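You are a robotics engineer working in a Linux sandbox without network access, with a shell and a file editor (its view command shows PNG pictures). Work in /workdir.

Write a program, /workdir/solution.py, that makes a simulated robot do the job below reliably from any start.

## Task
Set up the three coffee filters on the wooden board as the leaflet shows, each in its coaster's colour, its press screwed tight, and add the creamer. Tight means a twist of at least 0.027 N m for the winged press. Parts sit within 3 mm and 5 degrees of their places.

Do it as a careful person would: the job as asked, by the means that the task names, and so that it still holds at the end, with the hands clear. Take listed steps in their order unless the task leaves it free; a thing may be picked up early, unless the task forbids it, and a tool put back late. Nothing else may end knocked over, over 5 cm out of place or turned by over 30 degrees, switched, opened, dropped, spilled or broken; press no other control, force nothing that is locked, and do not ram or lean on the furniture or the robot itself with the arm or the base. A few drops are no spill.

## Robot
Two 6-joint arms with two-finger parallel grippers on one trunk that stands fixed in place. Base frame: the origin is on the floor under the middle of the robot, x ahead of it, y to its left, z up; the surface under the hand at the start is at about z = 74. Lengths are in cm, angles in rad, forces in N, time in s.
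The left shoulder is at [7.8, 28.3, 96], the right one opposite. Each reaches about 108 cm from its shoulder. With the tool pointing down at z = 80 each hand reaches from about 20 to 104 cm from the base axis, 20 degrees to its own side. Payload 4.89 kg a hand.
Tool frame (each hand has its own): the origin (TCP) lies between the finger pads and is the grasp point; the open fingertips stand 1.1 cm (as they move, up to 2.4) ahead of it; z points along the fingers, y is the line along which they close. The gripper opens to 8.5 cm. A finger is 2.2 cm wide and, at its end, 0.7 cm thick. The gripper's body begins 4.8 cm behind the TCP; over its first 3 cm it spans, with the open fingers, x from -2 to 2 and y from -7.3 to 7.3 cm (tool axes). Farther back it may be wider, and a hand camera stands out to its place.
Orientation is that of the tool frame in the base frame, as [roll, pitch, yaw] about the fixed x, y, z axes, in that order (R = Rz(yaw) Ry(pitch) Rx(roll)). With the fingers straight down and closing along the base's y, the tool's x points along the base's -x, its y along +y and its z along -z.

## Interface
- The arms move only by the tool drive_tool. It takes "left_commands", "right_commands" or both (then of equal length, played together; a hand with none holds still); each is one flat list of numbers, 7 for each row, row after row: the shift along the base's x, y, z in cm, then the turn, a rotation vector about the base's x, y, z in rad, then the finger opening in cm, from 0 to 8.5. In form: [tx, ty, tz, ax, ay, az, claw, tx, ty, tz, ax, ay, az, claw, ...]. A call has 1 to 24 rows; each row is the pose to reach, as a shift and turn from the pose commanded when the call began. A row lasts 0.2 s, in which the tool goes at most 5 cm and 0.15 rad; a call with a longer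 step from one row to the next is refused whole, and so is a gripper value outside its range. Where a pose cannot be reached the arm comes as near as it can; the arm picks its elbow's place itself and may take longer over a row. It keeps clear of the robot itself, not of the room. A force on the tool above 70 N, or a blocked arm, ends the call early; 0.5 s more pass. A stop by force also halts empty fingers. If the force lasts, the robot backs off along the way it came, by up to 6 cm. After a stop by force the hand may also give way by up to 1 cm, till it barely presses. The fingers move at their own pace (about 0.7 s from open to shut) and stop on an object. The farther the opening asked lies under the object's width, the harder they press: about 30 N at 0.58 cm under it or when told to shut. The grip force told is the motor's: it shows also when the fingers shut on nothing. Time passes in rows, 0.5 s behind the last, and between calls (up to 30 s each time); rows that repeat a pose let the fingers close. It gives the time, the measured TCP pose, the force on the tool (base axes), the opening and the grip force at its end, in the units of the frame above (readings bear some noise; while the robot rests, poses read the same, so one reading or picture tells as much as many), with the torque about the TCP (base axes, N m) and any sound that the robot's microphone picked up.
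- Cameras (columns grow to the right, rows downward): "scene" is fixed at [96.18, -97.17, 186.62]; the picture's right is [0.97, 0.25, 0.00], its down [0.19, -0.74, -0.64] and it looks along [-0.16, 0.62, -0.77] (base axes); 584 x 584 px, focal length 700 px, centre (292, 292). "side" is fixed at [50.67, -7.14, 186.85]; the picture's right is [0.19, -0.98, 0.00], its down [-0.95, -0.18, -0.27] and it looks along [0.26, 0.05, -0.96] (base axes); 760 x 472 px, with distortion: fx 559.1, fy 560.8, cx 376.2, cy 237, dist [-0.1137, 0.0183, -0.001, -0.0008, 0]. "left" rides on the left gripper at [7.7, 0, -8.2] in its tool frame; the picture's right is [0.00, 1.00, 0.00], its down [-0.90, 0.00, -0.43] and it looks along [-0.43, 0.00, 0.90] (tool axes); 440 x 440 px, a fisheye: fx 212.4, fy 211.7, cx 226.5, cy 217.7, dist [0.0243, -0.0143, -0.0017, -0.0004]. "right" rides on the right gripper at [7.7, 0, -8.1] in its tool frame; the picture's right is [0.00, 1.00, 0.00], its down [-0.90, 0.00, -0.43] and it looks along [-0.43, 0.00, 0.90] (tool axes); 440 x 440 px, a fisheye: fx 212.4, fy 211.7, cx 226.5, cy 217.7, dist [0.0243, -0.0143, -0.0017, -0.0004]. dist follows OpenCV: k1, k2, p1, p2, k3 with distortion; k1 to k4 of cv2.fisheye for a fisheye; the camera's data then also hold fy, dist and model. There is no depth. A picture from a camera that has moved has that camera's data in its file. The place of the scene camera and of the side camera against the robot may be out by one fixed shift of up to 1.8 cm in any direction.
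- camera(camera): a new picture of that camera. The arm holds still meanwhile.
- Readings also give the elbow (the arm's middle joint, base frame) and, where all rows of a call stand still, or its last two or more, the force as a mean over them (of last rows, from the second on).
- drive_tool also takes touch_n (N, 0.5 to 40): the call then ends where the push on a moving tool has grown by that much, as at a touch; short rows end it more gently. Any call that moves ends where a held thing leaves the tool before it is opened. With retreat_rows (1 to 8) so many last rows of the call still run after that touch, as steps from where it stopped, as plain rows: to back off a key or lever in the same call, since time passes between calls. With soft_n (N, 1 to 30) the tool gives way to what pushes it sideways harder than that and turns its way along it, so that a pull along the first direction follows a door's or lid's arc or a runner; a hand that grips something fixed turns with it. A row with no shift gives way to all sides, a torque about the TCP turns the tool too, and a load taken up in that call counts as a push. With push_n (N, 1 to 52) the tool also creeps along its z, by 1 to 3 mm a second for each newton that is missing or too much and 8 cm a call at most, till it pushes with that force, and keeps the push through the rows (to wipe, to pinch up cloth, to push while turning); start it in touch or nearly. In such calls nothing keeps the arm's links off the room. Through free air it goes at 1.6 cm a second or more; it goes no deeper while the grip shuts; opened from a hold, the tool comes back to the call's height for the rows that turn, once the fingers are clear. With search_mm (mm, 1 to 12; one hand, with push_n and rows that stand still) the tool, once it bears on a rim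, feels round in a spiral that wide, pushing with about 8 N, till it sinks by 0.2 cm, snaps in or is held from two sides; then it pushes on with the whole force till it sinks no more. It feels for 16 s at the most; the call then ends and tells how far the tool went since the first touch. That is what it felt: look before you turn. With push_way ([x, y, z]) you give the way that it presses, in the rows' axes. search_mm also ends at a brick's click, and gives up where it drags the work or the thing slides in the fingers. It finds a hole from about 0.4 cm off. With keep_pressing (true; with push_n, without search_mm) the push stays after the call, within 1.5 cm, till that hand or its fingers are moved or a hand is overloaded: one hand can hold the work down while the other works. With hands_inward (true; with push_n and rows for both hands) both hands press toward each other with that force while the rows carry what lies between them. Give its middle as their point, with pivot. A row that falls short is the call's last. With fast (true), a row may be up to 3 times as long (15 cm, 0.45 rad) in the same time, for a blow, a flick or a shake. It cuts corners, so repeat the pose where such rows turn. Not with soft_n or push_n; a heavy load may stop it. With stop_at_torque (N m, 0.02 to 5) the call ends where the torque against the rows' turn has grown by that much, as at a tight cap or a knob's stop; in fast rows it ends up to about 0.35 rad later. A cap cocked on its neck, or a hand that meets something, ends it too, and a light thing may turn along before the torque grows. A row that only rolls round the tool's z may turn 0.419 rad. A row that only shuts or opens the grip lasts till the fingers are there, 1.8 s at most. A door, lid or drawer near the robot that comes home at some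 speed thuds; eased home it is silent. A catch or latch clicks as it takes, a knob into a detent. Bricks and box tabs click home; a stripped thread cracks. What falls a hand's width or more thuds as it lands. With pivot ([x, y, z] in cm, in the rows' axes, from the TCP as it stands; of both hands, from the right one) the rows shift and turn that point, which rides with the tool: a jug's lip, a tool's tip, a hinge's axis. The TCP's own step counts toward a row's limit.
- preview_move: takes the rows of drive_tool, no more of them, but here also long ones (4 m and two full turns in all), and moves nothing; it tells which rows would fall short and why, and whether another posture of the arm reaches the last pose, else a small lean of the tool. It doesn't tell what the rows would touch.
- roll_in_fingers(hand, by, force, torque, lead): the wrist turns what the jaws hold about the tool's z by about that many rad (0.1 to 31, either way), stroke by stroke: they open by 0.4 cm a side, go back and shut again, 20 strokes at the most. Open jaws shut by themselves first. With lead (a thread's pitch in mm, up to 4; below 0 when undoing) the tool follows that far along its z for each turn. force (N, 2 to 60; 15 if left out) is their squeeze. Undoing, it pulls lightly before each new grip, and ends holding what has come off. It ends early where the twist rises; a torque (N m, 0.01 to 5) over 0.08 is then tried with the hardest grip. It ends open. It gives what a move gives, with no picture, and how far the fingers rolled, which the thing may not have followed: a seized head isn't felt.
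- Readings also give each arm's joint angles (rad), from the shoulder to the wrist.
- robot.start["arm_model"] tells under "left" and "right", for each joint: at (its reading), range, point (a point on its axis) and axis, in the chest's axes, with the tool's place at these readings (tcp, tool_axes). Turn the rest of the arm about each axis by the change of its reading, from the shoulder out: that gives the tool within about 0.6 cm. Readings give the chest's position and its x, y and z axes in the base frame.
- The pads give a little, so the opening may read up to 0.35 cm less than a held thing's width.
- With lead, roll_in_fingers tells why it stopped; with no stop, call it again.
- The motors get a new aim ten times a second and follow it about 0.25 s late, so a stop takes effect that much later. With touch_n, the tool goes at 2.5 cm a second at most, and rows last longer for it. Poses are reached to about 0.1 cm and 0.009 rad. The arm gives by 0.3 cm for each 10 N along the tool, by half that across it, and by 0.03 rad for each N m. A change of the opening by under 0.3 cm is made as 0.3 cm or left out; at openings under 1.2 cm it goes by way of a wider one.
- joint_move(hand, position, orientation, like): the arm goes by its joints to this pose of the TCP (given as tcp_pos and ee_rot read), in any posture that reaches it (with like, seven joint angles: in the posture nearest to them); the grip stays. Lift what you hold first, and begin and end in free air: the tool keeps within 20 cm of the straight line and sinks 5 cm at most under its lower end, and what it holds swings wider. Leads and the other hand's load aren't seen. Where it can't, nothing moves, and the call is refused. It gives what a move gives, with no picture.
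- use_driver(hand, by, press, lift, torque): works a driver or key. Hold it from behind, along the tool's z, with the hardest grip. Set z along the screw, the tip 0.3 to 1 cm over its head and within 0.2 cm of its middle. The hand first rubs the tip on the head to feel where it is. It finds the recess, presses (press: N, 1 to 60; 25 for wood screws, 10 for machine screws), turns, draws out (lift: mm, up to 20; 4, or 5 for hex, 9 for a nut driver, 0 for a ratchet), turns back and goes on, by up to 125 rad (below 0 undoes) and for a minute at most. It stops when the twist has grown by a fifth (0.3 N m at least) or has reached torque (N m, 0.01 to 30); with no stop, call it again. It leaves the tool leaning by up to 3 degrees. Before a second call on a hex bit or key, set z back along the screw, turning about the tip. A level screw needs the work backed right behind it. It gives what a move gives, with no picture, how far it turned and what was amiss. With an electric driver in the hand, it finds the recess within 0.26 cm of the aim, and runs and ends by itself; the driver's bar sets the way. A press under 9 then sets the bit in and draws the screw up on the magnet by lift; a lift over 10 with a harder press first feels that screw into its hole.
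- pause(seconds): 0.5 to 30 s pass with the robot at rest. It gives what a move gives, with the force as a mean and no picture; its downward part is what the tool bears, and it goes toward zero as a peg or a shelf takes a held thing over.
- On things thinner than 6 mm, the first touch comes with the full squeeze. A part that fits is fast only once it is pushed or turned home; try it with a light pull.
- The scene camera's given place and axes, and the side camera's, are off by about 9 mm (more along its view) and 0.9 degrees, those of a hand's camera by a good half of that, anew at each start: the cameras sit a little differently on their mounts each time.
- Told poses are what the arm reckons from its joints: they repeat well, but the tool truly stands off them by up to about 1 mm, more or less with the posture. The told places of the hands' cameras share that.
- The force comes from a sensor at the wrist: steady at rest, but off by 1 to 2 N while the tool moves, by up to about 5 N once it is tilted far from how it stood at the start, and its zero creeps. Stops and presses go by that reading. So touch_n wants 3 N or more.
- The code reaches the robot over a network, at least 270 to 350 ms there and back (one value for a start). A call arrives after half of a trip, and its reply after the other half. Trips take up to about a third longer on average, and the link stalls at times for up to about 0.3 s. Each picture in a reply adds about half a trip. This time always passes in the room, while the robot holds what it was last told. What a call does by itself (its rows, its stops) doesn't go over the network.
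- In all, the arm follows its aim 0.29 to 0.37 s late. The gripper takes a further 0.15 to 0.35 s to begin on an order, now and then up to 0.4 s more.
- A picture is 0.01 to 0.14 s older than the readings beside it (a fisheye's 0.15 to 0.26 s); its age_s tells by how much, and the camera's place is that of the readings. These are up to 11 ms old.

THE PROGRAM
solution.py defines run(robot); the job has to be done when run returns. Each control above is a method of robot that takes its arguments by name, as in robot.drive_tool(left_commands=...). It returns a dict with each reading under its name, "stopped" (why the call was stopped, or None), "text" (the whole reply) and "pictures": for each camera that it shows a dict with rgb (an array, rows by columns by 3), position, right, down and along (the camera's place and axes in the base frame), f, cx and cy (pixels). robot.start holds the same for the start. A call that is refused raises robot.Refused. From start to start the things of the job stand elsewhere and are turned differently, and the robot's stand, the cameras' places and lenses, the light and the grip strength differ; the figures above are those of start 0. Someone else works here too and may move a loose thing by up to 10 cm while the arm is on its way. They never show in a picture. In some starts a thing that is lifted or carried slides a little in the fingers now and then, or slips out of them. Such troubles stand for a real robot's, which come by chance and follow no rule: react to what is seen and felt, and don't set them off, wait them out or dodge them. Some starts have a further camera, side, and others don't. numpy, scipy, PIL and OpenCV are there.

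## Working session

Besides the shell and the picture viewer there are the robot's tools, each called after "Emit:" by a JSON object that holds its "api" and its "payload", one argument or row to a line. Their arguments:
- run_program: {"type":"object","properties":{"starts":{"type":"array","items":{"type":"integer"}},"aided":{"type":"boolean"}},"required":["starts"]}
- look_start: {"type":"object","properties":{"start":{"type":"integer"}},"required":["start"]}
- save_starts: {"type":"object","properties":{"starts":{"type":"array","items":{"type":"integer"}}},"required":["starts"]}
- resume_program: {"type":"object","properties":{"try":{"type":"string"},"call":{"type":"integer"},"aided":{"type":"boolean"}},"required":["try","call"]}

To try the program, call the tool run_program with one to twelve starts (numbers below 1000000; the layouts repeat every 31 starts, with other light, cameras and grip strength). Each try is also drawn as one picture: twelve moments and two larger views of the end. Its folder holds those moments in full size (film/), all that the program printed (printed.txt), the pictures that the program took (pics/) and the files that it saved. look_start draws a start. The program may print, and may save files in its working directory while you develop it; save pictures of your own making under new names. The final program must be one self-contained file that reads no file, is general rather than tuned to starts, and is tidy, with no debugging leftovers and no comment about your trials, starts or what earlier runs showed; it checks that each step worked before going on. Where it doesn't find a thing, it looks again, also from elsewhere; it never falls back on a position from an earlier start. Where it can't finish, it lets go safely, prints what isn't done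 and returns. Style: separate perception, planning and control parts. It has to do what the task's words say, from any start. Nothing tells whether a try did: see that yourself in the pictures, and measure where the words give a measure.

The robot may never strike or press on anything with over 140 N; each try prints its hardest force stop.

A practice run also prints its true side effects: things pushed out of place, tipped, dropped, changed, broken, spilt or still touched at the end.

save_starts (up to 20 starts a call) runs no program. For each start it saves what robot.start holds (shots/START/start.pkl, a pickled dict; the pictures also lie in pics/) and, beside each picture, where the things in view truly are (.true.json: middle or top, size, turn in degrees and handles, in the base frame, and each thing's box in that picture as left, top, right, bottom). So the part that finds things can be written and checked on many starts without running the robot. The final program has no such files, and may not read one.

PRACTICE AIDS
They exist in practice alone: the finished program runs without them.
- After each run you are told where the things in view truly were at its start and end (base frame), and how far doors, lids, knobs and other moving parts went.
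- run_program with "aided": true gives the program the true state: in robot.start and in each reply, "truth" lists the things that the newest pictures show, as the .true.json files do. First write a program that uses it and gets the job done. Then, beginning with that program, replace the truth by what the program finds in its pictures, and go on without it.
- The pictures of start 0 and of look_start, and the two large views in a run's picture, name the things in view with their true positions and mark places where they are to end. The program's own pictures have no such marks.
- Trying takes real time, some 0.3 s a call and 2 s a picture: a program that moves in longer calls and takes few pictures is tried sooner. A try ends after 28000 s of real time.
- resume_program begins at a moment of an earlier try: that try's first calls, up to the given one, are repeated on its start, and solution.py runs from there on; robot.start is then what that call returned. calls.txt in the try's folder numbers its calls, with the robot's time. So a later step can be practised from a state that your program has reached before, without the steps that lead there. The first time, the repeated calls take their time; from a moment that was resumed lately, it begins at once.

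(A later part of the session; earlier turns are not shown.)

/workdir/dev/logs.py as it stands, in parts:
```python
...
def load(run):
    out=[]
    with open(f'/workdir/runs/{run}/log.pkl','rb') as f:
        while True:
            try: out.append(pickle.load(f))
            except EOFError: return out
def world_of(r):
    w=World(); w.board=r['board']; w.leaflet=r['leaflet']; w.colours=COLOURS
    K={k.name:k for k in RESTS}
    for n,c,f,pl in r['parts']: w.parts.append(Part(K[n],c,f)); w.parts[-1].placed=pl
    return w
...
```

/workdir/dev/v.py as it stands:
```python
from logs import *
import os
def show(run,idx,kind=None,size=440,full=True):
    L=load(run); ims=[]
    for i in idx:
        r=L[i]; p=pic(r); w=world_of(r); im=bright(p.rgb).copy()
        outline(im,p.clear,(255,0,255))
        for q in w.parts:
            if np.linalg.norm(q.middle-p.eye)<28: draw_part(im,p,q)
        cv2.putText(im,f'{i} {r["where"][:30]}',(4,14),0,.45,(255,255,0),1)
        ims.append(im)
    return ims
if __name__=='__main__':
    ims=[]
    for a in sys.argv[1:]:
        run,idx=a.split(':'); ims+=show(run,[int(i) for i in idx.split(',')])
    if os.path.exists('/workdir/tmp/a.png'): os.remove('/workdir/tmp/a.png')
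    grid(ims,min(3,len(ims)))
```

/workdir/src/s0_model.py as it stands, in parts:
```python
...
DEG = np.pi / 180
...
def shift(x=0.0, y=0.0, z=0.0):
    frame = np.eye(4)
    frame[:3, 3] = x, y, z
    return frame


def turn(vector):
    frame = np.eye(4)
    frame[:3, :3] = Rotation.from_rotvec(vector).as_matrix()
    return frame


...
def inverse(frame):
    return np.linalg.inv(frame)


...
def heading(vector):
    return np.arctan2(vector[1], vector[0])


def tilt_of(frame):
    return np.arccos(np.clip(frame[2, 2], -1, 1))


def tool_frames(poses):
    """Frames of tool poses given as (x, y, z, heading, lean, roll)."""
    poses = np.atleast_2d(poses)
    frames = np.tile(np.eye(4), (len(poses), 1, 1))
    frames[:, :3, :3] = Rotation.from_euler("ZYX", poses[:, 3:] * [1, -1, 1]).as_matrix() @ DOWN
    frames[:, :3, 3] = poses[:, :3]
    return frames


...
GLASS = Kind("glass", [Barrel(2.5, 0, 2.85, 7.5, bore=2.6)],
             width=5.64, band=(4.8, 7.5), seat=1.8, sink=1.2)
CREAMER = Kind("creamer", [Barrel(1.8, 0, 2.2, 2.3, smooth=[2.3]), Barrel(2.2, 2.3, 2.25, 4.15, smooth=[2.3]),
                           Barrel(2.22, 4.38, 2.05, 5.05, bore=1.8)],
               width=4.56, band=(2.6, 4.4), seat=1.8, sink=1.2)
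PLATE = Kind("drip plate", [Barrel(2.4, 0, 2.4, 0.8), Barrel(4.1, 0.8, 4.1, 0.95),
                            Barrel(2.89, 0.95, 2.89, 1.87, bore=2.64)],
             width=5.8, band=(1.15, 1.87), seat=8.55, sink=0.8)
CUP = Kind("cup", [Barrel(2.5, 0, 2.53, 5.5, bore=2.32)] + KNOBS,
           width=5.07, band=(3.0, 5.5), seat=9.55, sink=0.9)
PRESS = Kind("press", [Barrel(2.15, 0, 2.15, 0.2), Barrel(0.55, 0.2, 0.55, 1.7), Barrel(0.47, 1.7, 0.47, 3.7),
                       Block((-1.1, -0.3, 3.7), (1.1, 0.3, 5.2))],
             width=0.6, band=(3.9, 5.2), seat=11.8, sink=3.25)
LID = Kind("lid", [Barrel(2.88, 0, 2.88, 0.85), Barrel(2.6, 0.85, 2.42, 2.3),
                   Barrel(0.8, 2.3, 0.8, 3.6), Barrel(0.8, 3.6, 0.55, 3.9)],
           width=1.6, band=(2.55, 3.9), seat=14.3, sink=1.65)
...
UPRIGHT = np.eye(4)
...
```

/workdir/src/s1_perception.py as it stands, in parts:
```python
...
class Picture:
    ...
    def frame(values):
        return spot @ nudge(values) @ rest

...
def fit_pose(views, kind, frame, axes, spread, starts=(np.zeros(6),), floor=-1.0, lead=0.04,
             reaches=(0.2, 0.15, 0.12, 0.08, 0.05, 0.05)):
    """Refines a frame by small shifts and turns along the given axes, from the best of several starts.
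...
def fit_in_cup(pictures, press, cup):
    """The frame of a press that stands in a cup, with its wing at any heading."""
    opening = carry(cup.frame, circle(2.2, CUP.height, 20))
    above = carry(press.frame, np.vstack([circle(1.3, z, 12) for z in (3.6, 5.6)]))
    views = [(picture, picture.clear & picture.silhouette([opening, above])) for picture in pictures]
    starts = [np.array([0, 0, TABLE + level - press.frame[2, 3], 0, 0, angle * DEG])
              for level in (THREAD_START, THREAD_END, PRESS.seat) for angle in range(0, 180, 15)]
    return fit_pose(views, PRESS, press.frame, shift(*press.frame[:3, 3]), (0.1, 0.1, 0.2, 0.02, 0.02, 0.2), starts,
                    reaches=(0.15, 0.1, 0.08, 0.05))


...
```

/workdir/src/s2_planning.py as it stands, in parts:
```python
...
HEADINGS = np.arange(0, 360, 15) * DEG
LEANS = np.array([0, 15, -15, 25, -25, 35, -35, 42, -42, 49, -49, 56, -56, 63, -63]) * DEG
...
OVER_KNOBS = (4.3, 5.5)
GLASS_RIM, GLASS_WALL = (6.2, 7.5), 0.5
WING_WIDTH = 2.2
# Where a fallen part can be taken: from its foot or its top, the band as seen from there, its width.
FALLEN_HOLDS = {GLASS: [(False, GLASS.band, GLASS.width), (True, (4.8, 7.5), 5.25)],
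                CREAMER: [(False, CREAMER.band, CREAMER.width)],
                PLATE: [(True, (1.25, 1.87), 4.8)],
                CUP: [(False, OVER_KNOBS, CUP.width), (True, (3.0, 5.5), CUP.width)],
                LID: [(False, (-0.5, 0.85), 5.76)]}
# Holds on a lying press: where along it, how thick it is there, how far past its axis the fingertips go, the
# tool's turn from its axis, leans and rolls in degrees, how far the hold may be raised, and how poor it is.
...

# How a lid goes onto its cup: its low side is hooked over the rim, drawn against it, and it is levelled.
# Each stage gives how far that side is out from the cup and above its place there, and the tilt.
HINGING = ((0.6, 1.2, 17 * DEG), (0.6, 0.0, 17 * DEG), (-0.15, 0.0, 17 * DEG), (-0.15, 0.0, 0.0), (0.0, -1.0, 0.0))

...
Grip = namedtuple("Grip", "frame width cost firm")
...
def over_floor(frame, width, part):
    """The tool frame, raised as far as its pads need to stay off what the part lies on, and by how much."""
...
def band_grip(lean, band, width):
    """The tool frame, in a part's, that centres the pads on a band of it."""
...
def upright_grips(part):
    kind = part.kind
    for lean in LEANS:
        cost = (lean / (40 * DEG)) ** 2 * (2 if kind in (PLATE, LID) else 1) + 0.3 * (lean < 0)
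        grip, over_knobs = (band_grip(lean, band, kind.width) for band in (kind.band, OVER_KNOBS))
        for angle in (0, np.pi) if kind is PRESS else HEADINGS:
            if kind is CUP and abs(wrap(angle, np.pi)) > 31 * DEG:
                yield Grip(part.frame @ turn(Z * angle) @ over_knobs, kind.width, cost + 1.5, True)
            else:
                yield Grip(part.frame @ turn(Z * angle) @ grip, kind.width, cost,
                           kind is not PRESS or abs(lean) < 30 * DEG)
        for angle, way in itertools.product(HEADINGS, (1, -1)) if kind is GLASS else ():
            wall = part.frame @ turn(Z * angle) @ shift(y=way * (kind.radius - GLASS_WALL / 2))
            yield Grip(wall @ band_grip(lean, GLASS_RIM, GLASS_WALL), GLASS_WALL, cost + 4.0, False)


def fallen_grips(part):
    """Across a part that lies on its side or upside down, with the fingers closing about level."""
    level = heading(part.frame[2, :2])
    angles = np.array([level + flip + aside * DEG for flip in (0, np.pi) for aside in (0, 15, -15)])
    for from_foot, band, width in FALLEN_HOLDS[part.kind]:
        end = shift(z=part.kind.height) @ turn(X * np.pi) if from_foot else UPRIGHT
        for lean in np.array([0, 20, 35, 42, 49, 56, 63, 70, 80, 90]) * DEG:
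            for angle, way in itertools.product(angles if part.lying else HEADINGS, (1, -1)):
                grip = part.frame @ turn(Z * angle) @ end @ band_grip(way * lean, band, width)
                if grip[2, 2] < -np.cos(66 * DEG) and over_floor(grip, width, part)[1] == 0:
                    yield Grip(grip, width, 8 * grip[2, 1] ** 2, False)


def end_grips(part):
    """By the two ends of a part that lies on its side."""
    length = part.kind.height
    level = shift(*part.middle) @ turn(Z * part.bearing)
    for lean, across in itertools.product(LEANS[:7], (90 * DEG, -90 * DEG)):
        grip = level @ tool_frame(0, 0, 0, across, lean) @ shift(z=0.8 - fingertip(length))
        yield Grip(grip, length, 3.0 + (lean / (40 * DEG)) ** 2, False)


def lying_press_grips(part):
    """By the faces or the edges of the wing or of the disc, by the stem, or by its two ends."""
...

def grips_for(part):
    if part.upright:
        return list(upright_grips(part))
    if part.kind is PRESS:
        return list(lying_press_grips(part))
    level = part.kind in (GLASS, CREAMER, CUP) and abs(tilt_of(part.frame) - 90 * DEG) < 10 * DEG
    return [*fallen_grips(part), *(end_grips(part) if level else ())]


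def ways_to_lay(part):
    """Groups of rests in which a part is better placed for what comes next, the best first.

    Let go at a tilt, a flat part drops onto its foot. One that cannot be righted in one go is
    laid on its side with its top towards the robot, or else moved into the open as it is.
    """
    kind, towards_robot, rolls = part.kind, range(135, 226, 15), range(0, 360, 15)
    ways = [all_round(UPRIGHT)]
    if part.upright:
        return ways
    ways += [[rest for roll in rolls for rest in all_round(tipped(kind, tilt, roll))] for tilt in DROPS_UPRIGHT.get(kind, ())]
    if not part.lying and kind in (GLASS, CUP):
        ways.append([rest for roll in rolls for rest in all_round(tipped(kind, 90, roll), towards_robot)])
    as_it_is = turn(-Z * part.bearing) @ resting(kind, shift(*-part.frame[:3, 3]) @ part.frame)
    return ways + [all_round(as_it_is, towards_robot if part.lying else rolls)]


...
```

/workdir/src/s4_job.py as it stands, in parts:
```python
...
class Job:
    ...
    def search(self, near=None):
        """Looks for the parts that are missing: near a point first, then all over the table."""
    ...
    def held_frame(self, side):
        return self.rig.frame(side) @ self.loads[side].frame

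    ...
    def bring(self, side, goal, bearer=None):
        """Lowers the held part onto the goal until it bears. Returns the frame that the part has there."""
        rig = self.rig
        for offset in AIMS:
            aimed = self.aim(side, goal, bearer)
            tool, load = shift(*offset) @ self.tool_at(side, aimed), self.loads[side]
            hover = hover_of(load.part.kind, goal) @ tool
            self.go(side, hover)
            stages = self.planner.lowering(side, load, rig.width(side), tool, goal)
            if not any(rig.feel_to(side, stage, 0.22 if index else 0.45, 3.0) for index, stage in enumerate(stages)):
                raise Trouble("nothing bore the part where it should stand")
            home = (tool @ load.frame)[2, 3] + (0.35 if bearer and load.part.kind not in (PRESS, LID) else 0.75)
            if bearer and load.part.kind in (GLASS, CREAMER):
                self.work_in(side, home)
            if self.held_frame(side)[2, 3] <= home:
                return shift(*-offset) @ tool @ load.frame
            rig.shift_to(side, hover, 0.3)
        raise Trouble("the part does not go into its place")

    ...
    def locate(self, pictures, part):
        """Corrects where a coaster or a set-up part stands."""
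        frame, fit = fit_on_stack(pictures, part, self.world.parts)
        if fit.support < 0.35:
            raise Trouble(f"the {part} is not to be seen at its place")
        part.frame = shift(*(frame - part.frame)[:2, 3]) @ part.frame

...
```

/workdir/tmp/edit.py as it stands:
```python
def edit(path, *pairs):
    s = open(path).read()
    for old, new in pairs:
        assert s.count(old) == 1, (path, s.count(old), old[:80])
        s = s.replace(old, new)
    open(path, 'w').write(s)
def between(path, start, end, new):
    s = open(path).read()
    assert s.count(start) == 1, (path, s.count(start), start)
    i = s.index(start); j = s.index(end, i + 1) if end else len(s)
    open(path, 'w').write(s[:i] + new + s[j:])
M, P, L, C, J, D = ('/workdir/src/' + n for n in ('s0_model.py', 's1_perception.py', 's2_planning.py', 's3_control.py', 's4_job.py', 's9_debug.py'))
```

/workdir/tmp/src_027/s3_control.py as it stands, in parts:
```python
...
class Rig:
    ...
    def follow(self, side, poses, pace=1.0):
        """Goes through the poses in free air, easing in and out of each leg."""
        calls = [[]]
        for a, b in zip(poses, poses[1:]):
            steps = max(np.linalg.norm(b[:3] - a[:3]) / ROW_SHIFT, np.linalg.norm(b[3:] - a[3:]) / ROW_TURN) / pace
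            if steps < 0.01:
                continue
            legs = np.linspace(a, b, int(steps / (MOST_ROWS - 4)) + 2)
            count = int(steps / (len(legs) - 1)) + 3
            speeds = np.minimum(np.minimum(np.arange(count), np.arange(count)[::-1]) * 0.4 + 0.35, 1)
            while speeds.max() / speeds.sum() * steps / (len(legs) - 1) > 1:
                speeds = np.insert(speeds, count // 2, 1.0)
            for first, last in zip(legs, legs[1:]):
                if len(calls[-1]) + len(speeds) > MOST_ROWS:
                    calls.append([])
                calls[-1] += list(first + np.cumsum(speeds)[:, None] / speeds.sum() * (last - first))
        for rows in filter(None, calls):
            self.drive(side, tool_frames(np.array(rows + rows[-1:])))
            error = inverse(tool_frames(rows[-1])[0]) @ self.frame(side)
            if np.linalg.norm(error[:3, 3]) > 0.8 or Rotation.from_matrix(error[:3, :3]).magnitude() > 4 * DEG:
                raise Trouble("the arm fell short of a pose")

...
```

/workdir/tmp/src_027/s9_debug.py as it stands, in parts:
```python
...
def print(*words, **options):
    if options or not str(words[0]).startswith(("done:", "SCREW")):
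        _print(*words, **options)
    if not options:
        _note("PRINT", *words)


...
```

```bash
cd /workdir && n=$(grep -n "trouble with the lid of the red filter: it does not" runs/028_start48/trace.txt | cut -d: -f1); sed -n "$((n-42)),$((n+1))p" runs/028_start48/trace.txt | grep -v "look_at" | cut -c1-210; m=$(grep -n "the top of the red stack is not" runs/028_start48/trace.txt | cut -d: -f1); sed -n "$((n+1)),$((m+1))p" runs/028_start48/trace.txt | grep -v "look_at<\|LOOK" | cut -c1-210
```

```text
[ 680  1577.2]    TRUTH knobs blue cup true-believed [-0.08  0.07 -0.  ] true [73.1, -5.4, 86.3] tilt 0 / 0.0 yaw 90.0 / 90
[ 680  1577.2]    TRUTH knobs press true-believed [ 0.2   0.34 -1.  ] true [73.1, -5.4, 87.4] tilt 0 / 0.0 yaw 123.0 / -165
[ 681  1579.4] R 3  [73.08 -5.55 91.43] [-57.  -0.   1.] w 0.0 0.59 40.3 F [-0.8  0.7  2.1] Tz -0.03   ease_off<tighten<attempt<work
[ 682  1580.8] R 1  [73.05 -5.55 91.32] [-57.  -0.   1.] w 1.8 1.8 0.1 F [-0.8  1.  -0.6] Tz -0.01   open_to<let_go<tighten<attempt
[ 683  1582.7] R 5  [73.08 -5.53 94.13] [-57.  -0.   1.] w 1.8 1.8 0.2 F [-0.4  0.7 -0.5] Tz -0.03   spin<let_go<tighten<attempt
[ 683  1582.7] PRINT done: screwing the blue filter's press tight
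[ 684  1586.5] R 12  [ 41.97 -24.97 102.96] [ 0. -0. -0.] w 1.8 1.8 0.1 F [-0.9  0.8 -1.1] Tz -0.02   follow<go<use<grasp
[ 685  1588.1] L 1  [ 42.02  25.03 102.95] [ 0. -0. -0.] w 3.6 3.6 0.1 F [ 0.7  0.8 -0.5] Tz 0.0   open_to<grasp<pick<fetch
[ 686  1592.2] L 16  [92.41 35.53 86.  ] [ 0. -0.  0.] w 3.6 3.6 0.1 F [0.3 0.6 0.2] Tz 0.0   follow<go<grasp<pick
[ 687  1592.2] LOOK 160 left grasp<pick<fetch<set_up
[ 687  1592.2]    TRUTH regrip red lid true-believed [-0.14  0.03 -0.05] true [92.3, 35.6, 75.9] tilt 0 / 0.0 yaw 46.0 / 0
[ 688  1594.6] L 4  [92.48 35.6  84.01] [ 0.  0. -0.] w 3.6 3.6 0.1 F [ 0.9  0.4 -0.2] Tz -0.01   follow<shift_to<grasp<pick
[ 689  1598.0] L 12 {'touch_n': 4.0} [92.46 35.53 78.96] [ 0.  0. -0.] w 3.6 3.6 0.0 F [1.  0.5 0. ] Tz 0.02   feel_to<grasp<pick<fetch
[ 690  1598.0] LOOK 161 left grasp<pick<fetch<set_up
[ 690  1598.0]    TRUTH regrip red lid true-believed [-0.18 -0.   -0.05] true [92.3, 35.6, 75.9] tilt 0 / 0.0 yaw 46.0 / 0
[ 691  1601.0] L 1  [92.46 35.53 78.98] [ 0. -0.  0.] w 0.8 1.6 29.7 F [0.4 1.  0.4] Tz 0.01   open_to<close_on<grasp<pick
[ 692  1603.1] L 6  [92.42 35.52 82.  ] [ 0. -0.  0.] w 0.8 1.6 29.9 F [ 0.9  0.3 -1.1] Tz -0.01   follow<shift_to<pick<fetch
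[ 693  1608.2] L 20  [78.68 12.23 98.41] [-45.   0.  -0.] w 0.8 1.6 30.6 F [ 0.4  0.8 -1.2] Tz -0.02   follow<go<aim<bring
[ 694  1608.2] LOOK 162 left aim<bring<set_up<attempt
[ 694  1608.2]    LOAD moved [ 0.03  0.09 -0.05] [-0.1 -0.2 -0. ]
[ 694  1608.2]    TRUTH load red lid true-believed [-0.1   0.03 -0.03] true [78.6, 12.3, 95.4] tilt 0 / 0.8 yaw 1.0 / -45
[ 694  1608.2]    STACK 1 red cup {} [-0.02  0.01 -0.01] support 0.45
[ 694  1608.2]    TRUTH stack red cup true-believed [-0.14  0.04  0.01] true [73.0, 15.5, 86.3] tilt 0 / 0.0 yaw 90.0 / -91
[ 695  1612.5] L 12  [73.1  15.39 96.77] [-30.  -0.   0.] w 0.8 1.6 29.9 F [ 0.9  0.5 -0.5] Tz 0.01   follow<go<bring<set_up
[ 696  1615.6] L 10 {'touch_n': 3.0} [71.39 16.39 95.35] [-30.  17.   1.] w 0.8 1.6 29.9 F [ 0.9  0.9 -0.9] Tz -0.05   feel_to<<genexpr><bring<set_up
[ 697  1617.7] L 6 {'touch_n': 3.0} [71.41 16.38 93.97] [-30.  17.   0.] w 0.8 1.6 30.1 F [ 1.3  1.4 -0.8] Tz -0.07   feel_to<<genexpr><bring<set_up
[ 698  1619.5] L 4 {'touch_n': 3.0} [72.   15.98 94.07] [-30.  17.   0.] w 0.8 1.6 30.3 F [ 1.4  1.  -1.2] Tz -0.07   feel_to<<genexpr><bring<set_up
[ 699  1621.9] L 11 {'touch_n': 3.0} [72.65 15.67 93.81] [-30.   8.   1.] w 0.8 1.6 30.0 F [ 1.1  0.9 -0.7] Tz -0.03 stopped in row 8 (left hand):   feel_to<<genexpr><bring<set_up
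[ 700  1623.5] L 3 {'touch_n': 4.0} [72.41 15.66 93.92] [-30.   8.   1.] w 0.8 1.6 30.7 F [ 1.8  0.3 -0.8] Tz -0.02   feel_to<centre<set_up<attempt
[ 701  1625.1] L 1  [72.4  15.66 93.92] [-30.   8.   1.] w 3.0 2.96 0.1 F [ 1.7  0.5 -0.9] Tz -0.03   open_to<release<set_up<attempt
[ 702  1627.5] L 7  [72.05 15.89 99.9 ] [-30.   8.   1.] w 3.0 2.96 0.1 F [ 0.7  0.6 -0.4] Tz -0.02   follow<shift_to<release<set_up
[ 709  1639.4]    STACK 3 red lid {'loose': True} [0.06 0.01 0.38] support 0.55
[ 709  1639.4]    TRUTH stack red lid true-believed [-0.06  0.06  0.09] true [72.8, 15.6, 90.7] tilt 10 / 8.2 yaw 16.0 / 0
[ 709  1639.4]    STACK 3 red lid {'loose': True} [0.06 0.01 0.38] support 0.55
[ 709  1639.4]    TRUTH stack red lid true-believed [-0.06  0.06  0.09] true [72.8, 15.6, 90.7] tilt 10 / 8.2 yaw 16.0 / 0
[ 709  1639.4] PRINT trouble with the lid of the red filter: it does not sit right
[ 718  1659.0] L 12  [ 71.98  15.91 100.69] [ 0.  8. -3.] w 8.5 8.52 0.1 F [ 0.8  1.4 -0.4] Tz -0.04   follow<go<grasp<pick
[ 719  1659.0]    TRUTH regrip red lid true-believed [-0.04  0.08  0.09] true [72.8, 15.6, 90.7] tilt 10 / 8.2 yaw 16.0 / 0
[ 720  1661.5] L 1  [ 71.98  15.9  100.69] [ 0.  8. -3.] w 3.6 3.64 0.1 F [ 0.7  1.1 -0.5] Tz -0.03   open_to<grasp<pick<make_room
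[ 721  1663.3] L 4  [72.16 15.9  98.54] [ 0.  8. -4.] w 3.6 3.64 0.2 F [ 0.7  0.5 -0.4] Tz 0.01   follow<shift_to<grasp<pick
[ 722  1666.4] L 11 {'touch_n': 4.0} [72.47 15.69 93.67] [ 0.  7. -3.] w 3.6 3.64 0.0 F [ 1.1  0.8 -0.5] Tz -0.02   feel_to<grasp<pick<make_room
[ 723  1666.4]    TRUTH regrip red lid true-believed [-0.1   0.06  0.09] true [72.8, 15.6, 90.7] tilt 10 / 8.2 yaw 16.0 / 0
[ 724  1669.5] L 1  [72.47 15.69 93.69] [ 0.  7. -3.] w 0.8 1.6 29.9 F [ 0.8  1.1 -0.7] Tz -0.03   open_to<close_on<grasp<pick
[ 725  1671.9] L 7  [72.43 15.69 98.32] [ 0.  7. -3.] w 0.8 1.6 30.2 F [ 0.7  0.6 -1. ] Tz -0.03   follow<shift_to<pick<make_room
[ 726  1676.9] L 16  [59.04 10.91 81.  ] [-30.  -0.  -0.] w 0.8 1.6 30.7 F [ 0.9  0.7 -0.6] Tz -0.01   follow<go<aim<bring
[ 727  1676.9]    LOAD moved [-0.1   0.1   0.03] [-0.1 -0.4 -0. ]
[ 727  1676.9]    TRUTH load red lid true-believed [-0.19  0.06  0.15] true [59.0, 11.0, 78.0] tilt 2 / 0.5 yaw -14.0 / -30
[ 728  1681.7] L 13  [58.98 10.89 81.03] [-30.  -1.   0.] w 0.8 1.6 29.7 F [0.4 0.7 0.2] Tz 0.01   follow<go<bring<put_aside
[ 729  1683.3] L 3 {'touch_n': 3.0} [59.01 10.89 79.77] [-30.  -1.  -0.] w 0.8 1.6 30.5 F [ 1.1  0.3 -0.6] Tz 0.02   feel_to<<genexpr><bring<put_aside
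[ 730  1685.3] L 10 {'touch_n': 3.0} [58.97 10.87 78.99] [-30.  -1.  -0.] w 0.8 1.6 30.5 F [ 0.9  0.8 -0.6] Tz 0.01 stopped in row 6 (left hand):   feel_to<<genexpr><bring<put_aside
[ 731  1686.9] L 1  [58.98 10.87 79.01] [-30.  -1.  -0.] w 3.0 2.96 0.0 F [ 1.   0.7 -0.5] Tz 0.02   open_to<release<put_aside<make_room
[ 732  1689.3] L 7  [58.95 10.89 84.99] [-30.  -1.  -0.] w 3.0 2.96 0.1 F [ 1.3  0.3 -0.5] Tz -0.02   follow<shift_to<release<put_aside
[ 739  1704.6]    INCUP [73.29 15.43 84.79] support 0.41 318
[ 739  1704.6]    TRUTH incup press true-believed [-0.07  0.    0.01] true [73.2, 15.4, 87.4] tilt 0 / 0.7 yaw 165.0 / -15
[ 739  1704.6]    INCUP [73.29 15.43 84.79] support 0.41 318
[ 739  1704.6]    TRUTH incup press true-believed [-0.07  0.    0.01] true [73.2, 15.4, 87.4] tilt 0 / 0.7 yaw 165.0 / -15
[ 739  1704.6] PRINT the top of the red stack is not as it should be
```

```bash
cd /workdir/dev && export OMP_NUM_THREADS=1; grep "LOOK" ../runs/028_start37/trace.txt | sed -n 209,218p | cut -c15-80; python3 v.py 028_start37:214,215,216 028_start44:47,48,49; cat > t_incup.py <<'EOF'
import glob,re,sys,numpy as np
res={}
for f in sorted(glob.glob('/workdir/runs/02[1-9]_*/trace.txt')):
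    L=open(f).readlines(); where=''
    for i,l in enumerate(L):
        if 'LOOK' in l: where=l.split()[-1]
        m=re.search(r'INCUP .* support ([\d.]+) (\d+)',l)
        if m:
            t=re.search(r'true-believed \[(.*?)\]',L[i+1]) if 'TRUTH incup' in L[i+1] else None
            d=np.linalg.norm([float(v) for v in t.group(1).split()]) if t else 99
            res.setdefault(('tighten' if where.startswith('tighten') else 'views', 'there' if d<0.8 else 'near' if d<4 else 'absent'),[]).append(float(m.group(1)))
for k,v in res.items(): print(k,len(v),np.sort(v)[:14],np.sort(v)[-8:],np.median(v))
EOF
python3 t_incup.py
```

```text
 LOOK 208 left look_at<circle_round<views_of<inspect
 LOOK 209 left look_at<circle_round<views_of<inspect
 LOOK 210 left look_at<circle_round<views_of<inspect
 LOOK 211 left look_at<circle_round<views_of<inspect
 LOOK 212 left look_at<circle_round<search<inspect
 LOOK 213 left look_at<circle_round<search<inspect
 LOOK 214 left look_at<survey<search<inspect
 LOOK 215 left look_at<survey<search<inspect
 LOOK 216 left look_at<survey<search<inspect
 LOOK 217 left look_at<survey<search<inspect
('tighten', 'there') 133 [0.43 0.45 0.45 0.46 0.47 0.47 0.48 0.48 0.48 0.49 0.49 0.49 0.49 0.49] [0.63 0.63 0.63 0.63 0.64 0.64 0.65 0.65] 0.55
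('views', 'there') 27 [0.38 0.41 0.41 0.41 0.44 0.44 0.45 0.45 0.46 0.47 0.48 0.48 0.49 0.49] [0.51 0.52 0.52 0.52 0.53 0.54 0.54 0.55] 0.49
('views', 'absent') 5 [0.09 0.1  0.12 0.25 0.25] [0.09 0.1  0.12 0.25 0.25] 0.12
('tighten', 'absent') 3 [0.5  0.57 0.62] [0.5  0.57 0.62] 0.57
```

View /workdir/tmp/a.png

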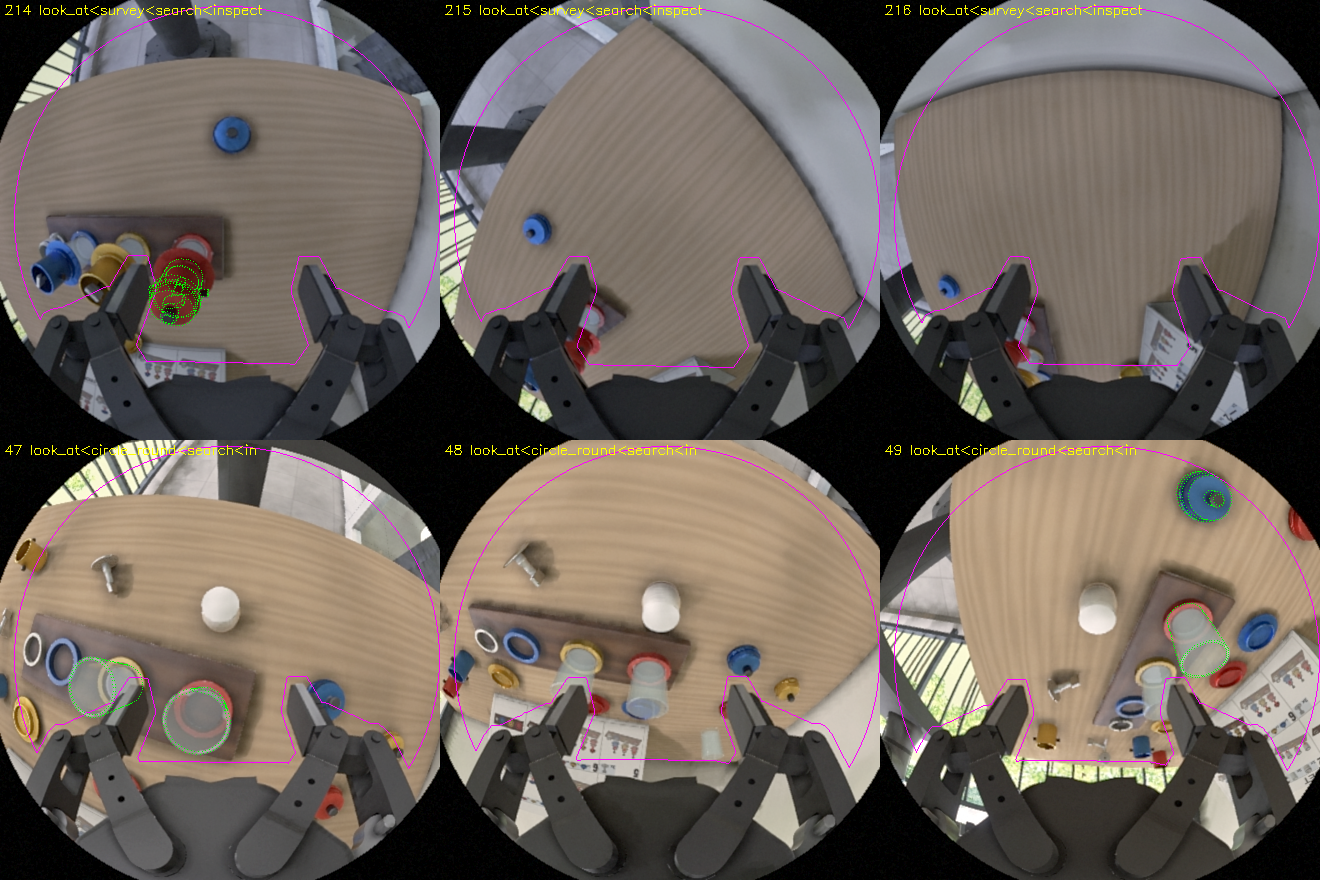

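```bash
cd /workdir/dev && export OMP_NUM_THREADS=1; cat > t_stack.py <<'EOF'
import glob,re,sys,numpy as np
np.set_printoptions(linewidth=220,legacy='1.25')
res={}
for f in sorted(glob.glob('/workdir/runs/02[1-9]_*/trace.txt')):
    L=open(f).readlines()
    if '028_start44' in f: continue
    for i,l in enumerate(L):
        m=re.search(r'STACK (\d) (?:(?:red|gold|blue) )?(?:drip )?(\w+) (\{.*?\}) \[(.*?)\] support ([\d.]+)',l)
        if m:
            t=re.search(r'true-believed \[(.*?)\].* tilt (\d+)',L[i+1]) if 'TRUTH stack' in L[i+1] else None
            d=np.linalg.norm([float(v) for v in t.group(1).split()]) if t else 99
            if m.group(2)=='coaster': d=0
            res.setdefault((m.group(2),'loose' if 'loose' in m.group(3) else 'locate',m.group(1),'there' if d<0.8 else 'absent'),[]).append(float(m.group(5)))
for k,v in sorted(res.items()): print(k,len(v),np.sort(v)[:8] if k[-1]=='there' else np.sort(v)[-10:],'median',np.median(v))
EOF
python3 t_stack.py; python3 v.py 028_start37:222,223,224 028_start48:527,528,529
```

```text
('coaster', 'locate', '1', 'there') 204 [0.77 0.78 0.78 0.79 0.79 0.79 0.79 0.79] median 0.875
('creamer', 'loose', '1', 'there') 45 [0.48 0.58 0.61 0.61 0.61 0.62 0.62 0.63] median 0.72
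('creamer', 'loose', '3', 'absent') 7 [0.23 0.23 0.24 0.26 0.27 0.28 0.31] median 0.26
('creamer', 'loose', '3', 'there') 78 [0.31 0.35 0.58 0.6  0.6  0.61 0.62 0.62] median 0.72
('cup', 'locate', '1', 'absent') 1 [0.28] median 0.28
('cup', 'locate', '1', 'there') 1463 [0.37 0.37 0.38 0.38 0.39 0.41 0.41 0.42] median 0.63
('cup', 'locate', '3', 'there') 46 [0.45 0.49 0.51 0.53 0.53 0.55 0.55 0.56] median 0.645
('cup', 'loose', '1', 'there') 133 [0.52 0.53 0.53 0.53 0.55 0.57 0.57 0.58] median 0.66
('cup', 'loose', '3', 'absent') 3 [0.26 0.26 0.31] median 0.26
('cup', 'loose', '3', 'there') 16 [0.48 0.5  0.51 0.52 0.53 0.54 0.58 0.58] median 0.595
('glass', 'locate', '1', 'there') 140 [0.6  0.62 0.63 0.63 0.65 0.65 0.66 0.67] median 0.755
('glass', 'loose', '1', 'there') 136 [0.52 0.52 0.54 0.54 0.56 0.57 0.57 0.57] median 0.66
('glass', 'loose', '3', 'absent') 2 [0.23 0.24] median 0.235
('glass', 'loose', '3', 'there') 28 [0.59 0.6  0.6  0.62 0.64 0.64 0.64 0.65] median 0.72
('lid', 'locate', '3', 'there') 46 [0.5  0.52 0.52 0.54 0.54 0.54 0.54 0.54] median 0.575
('lid', 'loose', '1', 'there') 87 [0.46 0.48 0.49 0.49 0.5  0.51 0.51 0.52] median 0.58
('lid', 'loose', '3', 'absent') 3 [0.29 0.3  0.34] median 0.3
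('lid', 'loose', '3', 'there') 185 [0.49 0.51 0.51 0.52 0.52 0.52 0.52 0.53] median 0.59
('plate', 'locate', '1', 'there') 161 [0.59 0.6  0.63 0.63 0.64 0.65 0.65 0.65] median 0.73
('plate', 'loose', '1', 'there') 130 [0.58 0.61 0.62 0.62 0.63 0.63 0.63 0.65] median 0.74
('plate', 'loose', '3', 'absent') 8 [0.28 0.29 0.3  0.31 0.31 0.31 0.32 0.33] median 0.31
('plate', 'loose', '3', 'there') 38 [0.62 0.62 0.67 0.67 0.67 0.68 0.68 0.69] median 0.73
```

View /workdir/tmp/a.png

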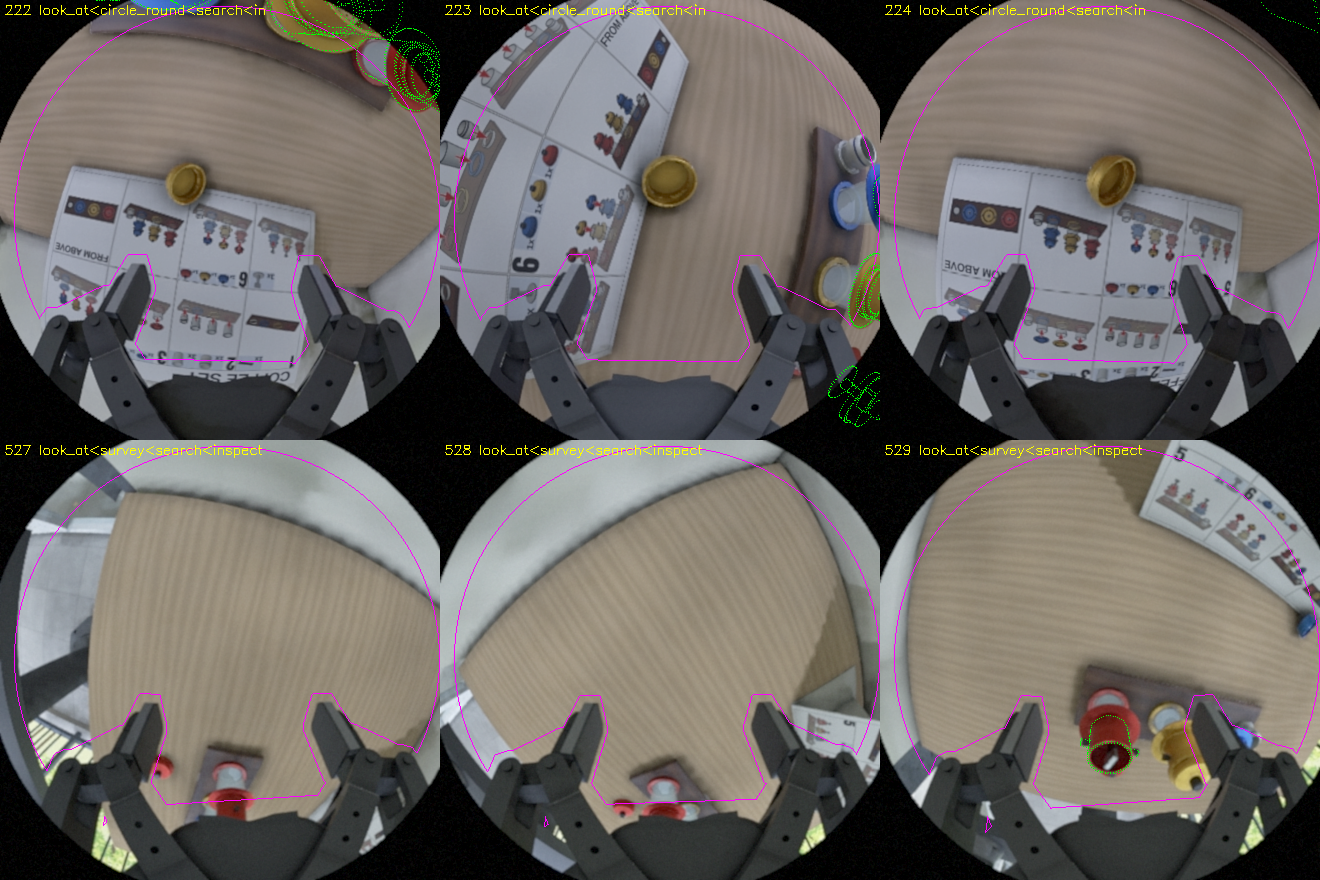

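```bash
cd /workdir/dev && export OMP_NUM_THREADS=1; cat > t_hinge.py <<'EOF'
import glob,re,sys,numpy as np
np.set_printoptions(linewidth=220,legacy='1.25',precision=2,suppress=True)
def vec(s): return np.array([float(v) for v in s.split()])
rows=[]
for f in sorted(glob.glob('/workdir/runs/%s_*/trace.txt'%sys.argv[1])):
    if '028_start44' in f: continue
    L=open(f).readlines(); kind=None; st=[]
    for i,l in enumerate(L):
        m=re.search(r'TRUTH load (?:\w+ )?(?:drip )?(\w+) true-believed \[(.*?)\].* tilt (\d+)',l)
        if m: kind=m.group(1); e1=vec(m.group(2)); tl=m.group(3); st=[]
        m=re.search(r'TRUTH stack \w+ cup true-believed \[(.*?)\]',l)
        if m: e2=vec(m.group(1))
        p=re.search(r'\[([-\d. ]+)\] \[([-\d. ]+)\] w',l[14:])
        if kind=='lid' and p and 'bring<set_up' in l:
            if 'go<bring' in l: hover=(vec(p.group(1)),vec(p.group(2))); st=[]
            elif 'feel_to' in l:
                st.append((vec(p.group(1)),vec(p.group(2))))
                if 'stopped in' in l:
                    low=st[0][0][:2]-hover[0][:2]; low/=np.linalg.norm(low)
                    rows.append((f.split('/')[-2],l[1:5],len(st),abs(st[-1][1][1]-hover[1][1]),st[0][1][1]-hover[1][1],hover[1][1],(e1-e2)[:2]@low,(e1-e2)[:2]@[-low[1],low[0]],(e1-e2)[2],tl))
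print(len(rows),'stops by stage',np.bincount([r[2] for r in rows]))
for r in rows:
    if r[2]<5: print(*[round(v,2) if isinstance(v,float) else v for v in r])
ok=np.array([r[6:9] for r in rows if r[2]==5]); print('ok: err along low, across, z: mean',ok.mean(0),'sd',ok.std(0),'max',ok.max(0),'min',ok.min(0))
EOF
python3 t_hinge.py "02[3-8]"
```

```text
145 stops by stage [  0   0   0   0  23 122]
023_start11  632 4 1.0 16.0 -0.0 -0.0 -0.02 0.04 0
024_start17  568 4 12.0 17.0 -0.0 0.07 0.09 -0.37 0
024_start17  576 4 13.0 17.0 -0.0 0.03 0.11 -0.33 0
024_start18  901 4 5.0 17.0 1.0 -0.13 0.03 -0.04 0
024_start20  605 4 1.0 -17.0 -0.0 0.04 0.07 -0.06 0
024_start24  553 4 5.0 17.0 -0.0 0.04 -0.02 -0.07 0
026_start2  567 4 5.0 16.0 24.0 0.03 0.01 -0.01 0
026_start23  582 4 1.0 17.0 -0.0 -0.01 0.04 -0.06 0
026_start9  665 4 10.0 17.0 -0.0 0.07 0.02 0.06 0
027_start36  776 4 6.0 17.0 -0.0 0.03 -0.03 -0.08 0
027_start37  513 4 2.0 17.0 -0.0 0.08 -0.04 -0.01 0
027_start43 1089 4 4.0 17.0 -0.0 0.1 0.06 0.02 0
027_start43 1124 4 2.0 17.0 -0.0 0.07 -0.04 0.0 0
027_start44  959 4 2.0 17.0 0.0 0.04 0.14 -0.03 0
027_start44  967 4 5.0 17.0 -7.0 0.12 -0.01 0.01 4
027_start48  632 4 11.0 17.0 -1.0 0.11 -0.04 -0.2 0
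027_start48  640 4 6.0 17.0 -2.0 0.16 0.05 -0.11 1
027_start48  648 4 1.0 16.0 -2.0 0.14 0.16 0.05 0
027_start50  707 4 9.0 17.0 -0.0 0.04 0.03 0.02 0
028_start48  699 4 8.0 17.0 -0.0 -0.04 -0.01 -0.04 0
028_start56  688 4 2.0 17.0 0.0 -0.02 0.04 0.01 0
028_start56  733 4 2.0 17.0 14.0 0.02 -0.05 -0.02 0
028_start56  804 4 7.0 17.0 14.0 0.08 0.09 -0.02 0
ok: err along low, across, z: mean [0.06 0.   0.01] sd [0.06 0.06 0.06] max [0.2  0.15 0.2 ] min [-0.1  -0.19 -0.25]
```

```bash
cd /workdir/tmp && cat > p10.py <<'EOF'
from edit import *
edit(L,
('''# How a lid goes onto its cup: its low side is hooked over the rim, drawn against it, and it is levelled.
''','''# How a lid goes onto its cup: its low side is hooked over the rim and kept against it while it is levelled.
'''),
('(-0.15, 0.0, 17 * DEG), (-0.15, 0.0, 0.0)','(-0.08, 0.0, 17 * DEG), (-0.32, 0.0, 0.0)'),
('''GLASS_RIM, GLASS_WALL = (6.2, 7.5), 0.5
''',''),
('''                CREAMER: [(False, CREAMER.band, CREAMER.width)],
''','''                CREAMER: [(False, CREAMER.band, CREAMER.width), (True, (1.6, 2.75), 4.45)],
'''),
('''                LID: [(False, (-0.5, 0.85), 5.76)]}
''','''                LID: [(False, (-0.5, 0.85), 5.76), (True, (2.6, 3.9), 5.76)]}
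# The same for a hollow part that is pinched by its wall.
WALL_HOLDS = {GLASS: (False, (6.2, 7.5), 0.5), CUP: (False, OVER_KNOBS, 0.5), LID: (True, (3.05, 3.9), 0.55)}
'''),
('''        for angle, way in itertools.product(HEADINGS, (1, -1)) if kind is GLASS else ():
            wall = part.frame @ turn(Z * angle) @ shift(y=way * (kind.radius - GLASS_WALL / 2))
            yield Grip(wall @ band_grip(lean, GLASS_RIM, GLASS_WALL), GLASS_WALL, cost + 4.0, False)
''',''))
between(L,'def fallen_grips(part):','def end_grips(part):','''def round_grips(part, hold, angles, leans, aside=0.0):
    """Those grips on a band of a part that come from above, with the fingers closing about level."""
    from_foot, band, width = hold
    end = shift(z=part.kind.height) @ turn(X * np.pi) if from_foot else UPRIGHT
    for lean in leans:
        local = end @ shift(y=aside) @ band_grip(lean, band, width)
        for grip in (part.frame @ turn(Z * angle) @ local for angle in angles):
            if grip[2, 2] < -np.cos(66 * DEG) and abs(grip[2, 1]) < 0.5 and over_floor(grip, width, part)[1] == 0:
                yield Grip(grip, width, 8 * grip[2, 1] ** 2 + 4.0 * (aside != 0), False)


def fallen_grips(part):
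    """Across a part that lies on its side or upside down."""
    level = heading(part.frame[2, :2])
    angles = [level + flip + aside * DEG for flip in (0, np.pi) for aside in (0, 15, -15)] if part.lying else HEADINGS
    leans = [*LEANS, *np.array([70, -70, 80, -80, 90, -90]) * DEG]
    for hold in FALLEN_HOLDS[part.kind]:
        yield from round_grips(part, hold, angles, leans)


def wall_grips(part):
    """With one finger inside a hollow part, where there is no room for both round it."""
    hold = WALL_HOLDS[part.kind]
    radius = part.kind.solids[0].r1 - hold[2] / 2
    for aside in (radius, -radius):
        yield from round_grips(part, hold, HEADINGS, LEANS[:-2], aside)


''')
between(L,'def grips_for(part):','def ways_to_lay(part):','''def grips_for(part):
    if part.upright:
        grips = list(upright_grips(part))
    else:
        grips = list(lying_press_grips(part) if part.kind is PRESS else fallen_grips(part))
    if part.kind in (GLASS, CREAMER, CUP) and abs(tilt_of(part.frame) - 90 * DEG) < 10 * DEG:
        grips += end_grips(part)
    if part.kind in WALL_HOLDS:
        grips += wall_grips(part)
    return grips


''')
edit(L,('if not part.lying and kind in (GLASS, CUP):','if not part.lying and kind not in (PLATE, PRESS):'))
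edit(P,
('''    """The frame of a press that stands in a cup, with its wing at any heading."""
''','''    """The frame of a press that stands in a cup, with its wing at any heading.

    In there it mirrors the cup and shows fewer of its edges than other parts; the support allows for that.
    """
'''),
('''    return fit_pose(views, PRESS, press.frame, shift(*press.frame[:3, 3]), (0.1, 0.1, 0.2, 0.02, 0.02, 0.2), starts,
                    reaches=(0.15, 0.1, 0.08, 0.05))
''','''    frame, fit = fit_pose(views, PRESS, press.frame, shift(*press.frame[:3, 3]), (0.1, 0.1, 0.2, 0.02, 0.02, 0.2), starts,
                          reaches=(0.15, 0.1, 0.08, 0.05))
    return frame, fit._replace(support=fit.support / 0.72)
'''))
edit(M,('''def tool_frames(poses):''','''def angle_between(frame, other):
    return Rotation.from_matrix(frame[:3, :3].T @ other[:3, :3]).magnitude()


def tool_frames(poses):'''))
edit(C,('''            error = inverse(tool_frames(rows[-1])[0]) @ self.frame(side)
            if np.linalg.norm(error[:3, 3]) > 0.8 or Rotation.from_matrix(error[:3, :3]).magnitude() > 4 * DEG:
''','''            asked, reached = tool_frames(rows[-1])[0], self.frame(side)
            if np.linalg.norm((reached - asked)[:3, 3]) > 0.8 or angle_between(asked, reached) > 4 * DEG:
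'''))
edit(J,('''            if self.held_frame(side)[2, 3] <= home:
''','''            if self.held_frame(side)[2, 3] <= home and angle_between(tool, rig.frame(side)) < 4 * DEG:
'''),
('if fit.support < 0.35:','if fit.support < 0.3:'))
EOF
python3 p10.py && cd ../dev && export OMP_NUM_THREADS=1 && time python3 t_why.py "028_start37:246:gold lid" "028_start48:551:blue lid" "028_start41:211:blue lid" "028_start44:70:creamer" 027_start37:-1:glass 027_start44:-1:creamer "028_start48:63:gold drip" | cut -c1-260; python3 - <<'EOF'
from logs import *
import time
w=world_of(load('028_start37')[20])
for p in w.parts[:16:2]:
    t=time.time(); n=len(grips_for(p)); print(p,n,round(time.time()-t,2))
EOF
```

```text
== 028_start37:246:gold lid board [73.02  5.02] leaflet [98.08 -0.04] 0
gold lid [97.81 -1.75 75.84] tilt 140 bearing -48 326 grips
  left ok 16 reachable 126 [(1.4, 'fixed', 0.55, [118.0, -14.0, -10.0]), (1.4, 'fixed', 0.55, [-62.0, 14.0, 10.0]), (1.3, 'press', 0.55, [105.0, -11.0, -19.0]), (1.3, 'press', 0.55, [-75.0, 11.0, 19.0])]
  right ok 18 reachable 39 [(1.5, 'fixed', 0.55, [105.0, -11.0, -19.0]), (1.5, 'fixed', 0.55, [101.0, -20.0, -20.0]), (1.5, 'fixed', 0.55, [-75.0, 11.0, 19.0]), (1.5, 'fixed', 0.55, [-79.0, 20.0, 20.0])]
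  staging ('left', 0.55, 5.5)
== 028_start48:551:blue lid board [73.07  4.92] leaflet [100.8   -1.98] -5
blue lid [ 98.68 -19.89  75.84] tilt 139 bearing 52 326 grips
  left ok 0 reachable 0 []
  right ok 66 reachable 193 [(1.6, 'fixed', 0.55, [79.0, 11.0, -19.0]), (1.6, 'fixed', 0.55, [68.0, 24.0, -11.0]), (1.6, 'fixed', 0.55, [66.0, 14.0, -10.0]), (1.6, 'fixed', 0.55, [-101.0, -11.0, 19.0])]
  staging ('right', 0.55, 5.5)
== 028_start41:211:blue lid board [73.07 -5.03] leaflet [100.23 -16.08] 5
blue lid [94.46 24.28 75.92] tilt 179 bearing 49 984 grips
  left ok 246 reachable 467 [(3.5, 'blue lid*', 5.76, [155.0, -15.0, 1.0]), (3.5, 'blue lid*', 5.76, [154.0, -0.0, 1.0]), (3.5, 'blue lid*', 5.76, [139.0, -1.0, 1.0]), (3.5, 'blue lid*', 5.76, [124.0, -1.0, 1.0])]
  right ok 0 reachable 0 []
  staging ('left', 5.76, 1.0)
== 028_start44:70:creamer board [73.1 -0. ] leaflet [95.17 -5.94] -1
creamer [61.51  9.56 76.77] tilt 177 bearing 90 360 grips
  left ok 205 reachable 329 [(2.4, 'table', 4.45, [-131.0, -56.0, 5.0]), (2.4, 'creamer*', 4.45, [151.0, -44.0, 1.0]), (2.4, 'creamer*', 4.45, [151.0, -51.0, 1.0]), (2.4, 'creamer*', 4.45, [135.0, -45.0, 0.0])]
  right ok 140 reachable 275 [(2.4, 'table', 4.45, [-131.0, -56.0, 5.0]), (2.4, 'creamer*', 4.45, [198.0, -50.0, 3.0]), (2.4, 'creamer*', 4.45, [197.0, -43.0, 3.0]), (2.4, 'creamer*', 4.45, [182.0, -44.0, 3.0])]
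  staging ('left', 4.45, 1.5)
== 027_start37:-1:glass board [73.02  5.02] leaflet [97.82 -0.38] 1
glass [111.01  26.04  77.75] tilt 0 bearing -0 984 grips
  left ok 12 reachable 51 [(1.2, 'glass*', 0.5, [165.0, -42.0, -0.0]), (1.2, 'glass*', 0.5, [-15.0, 42.0, 0.0]), (0.9, 'glass*', 0.5, [165.0, -49.0, -0.0]), (0.9, 'glass*', 0.5, [-15.0, 49.0, 0.0])]
  right ok 0 reachable 0 []
  staging ('left', 0.5, 7.5)
== 027_start44:-1:creamer board [73.09 -0.01] leaflet [95.18 -5.94] -1
creamer [63.27 -9.69 76.21] tilt 85 bearing 62 44 grips
  left ok 3 reachable 36 [(1.0, 'board', 5.05, [-28.0, 35.0, 0.0]), (0.9, 'board', 5.05, [-28.0, 25.0, 0.0]), (0.7, 'board', 5.05, [-28.0, 15.0, 0.0]), (0.2, 'board', 4.45, [62.0, 39.0, 0.0])]
  right ok 5 reachable 42 [(1.0, 'board', 5.05, [152.0, -35.0, 0.0]), (1.0, 'board', 5.05, [-28.0, 35.0, 0.0]), (0.9, 'board', 5.05, [152.0, -25.0, 0.0]), (0.9, 'board', 5.05, [-28.0, 25.0, 0.0])]
  staging ('left', 5.05, 7.2)
== 028_start48:63:gold drip board [73.07  4.92] leaflet [100.8   -1.98] -5
gold drip plate [81.87  8.44 75.36] tilt 171 bearing -90 358 grips
  left ok 75 reachable 217 [(1.9, 'board', 4.8, [-180.0, -6.0, -0.0]), (1.7, 'board', 4.8, [0.0, -9.0, 0.0]), (1.7, 'board', 4.8, [-180.0, 9.0, -0.0]), (1.1, 'board', 4.8, [-165.0, -6.0, -3.0])]
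  right ok 28 reachable 144 [(1.9, 'board', 4.8, [180.0, -6.0, -0.0]), (1.1, 'board', 4.8, [195.0, -6.0, -3.0]), (1.0, 'board', 4.8, [165.0, -6.0, 2.0]), (0.9, 'board', 4.8, [73.0, 13.0, 9.0])]
  staging ('right', 4.8, 7.5)
red drip plate 360 0.01
red lid 360 0.02
gold lid 360 0.02
blue drip plate 360 0.01
blue lid 360 0.02
glass 984 0.15
creamer 360 0.01
press 228 0.07
real	0m35.615s
user	0m34.391s
sys	0m1.104s
```

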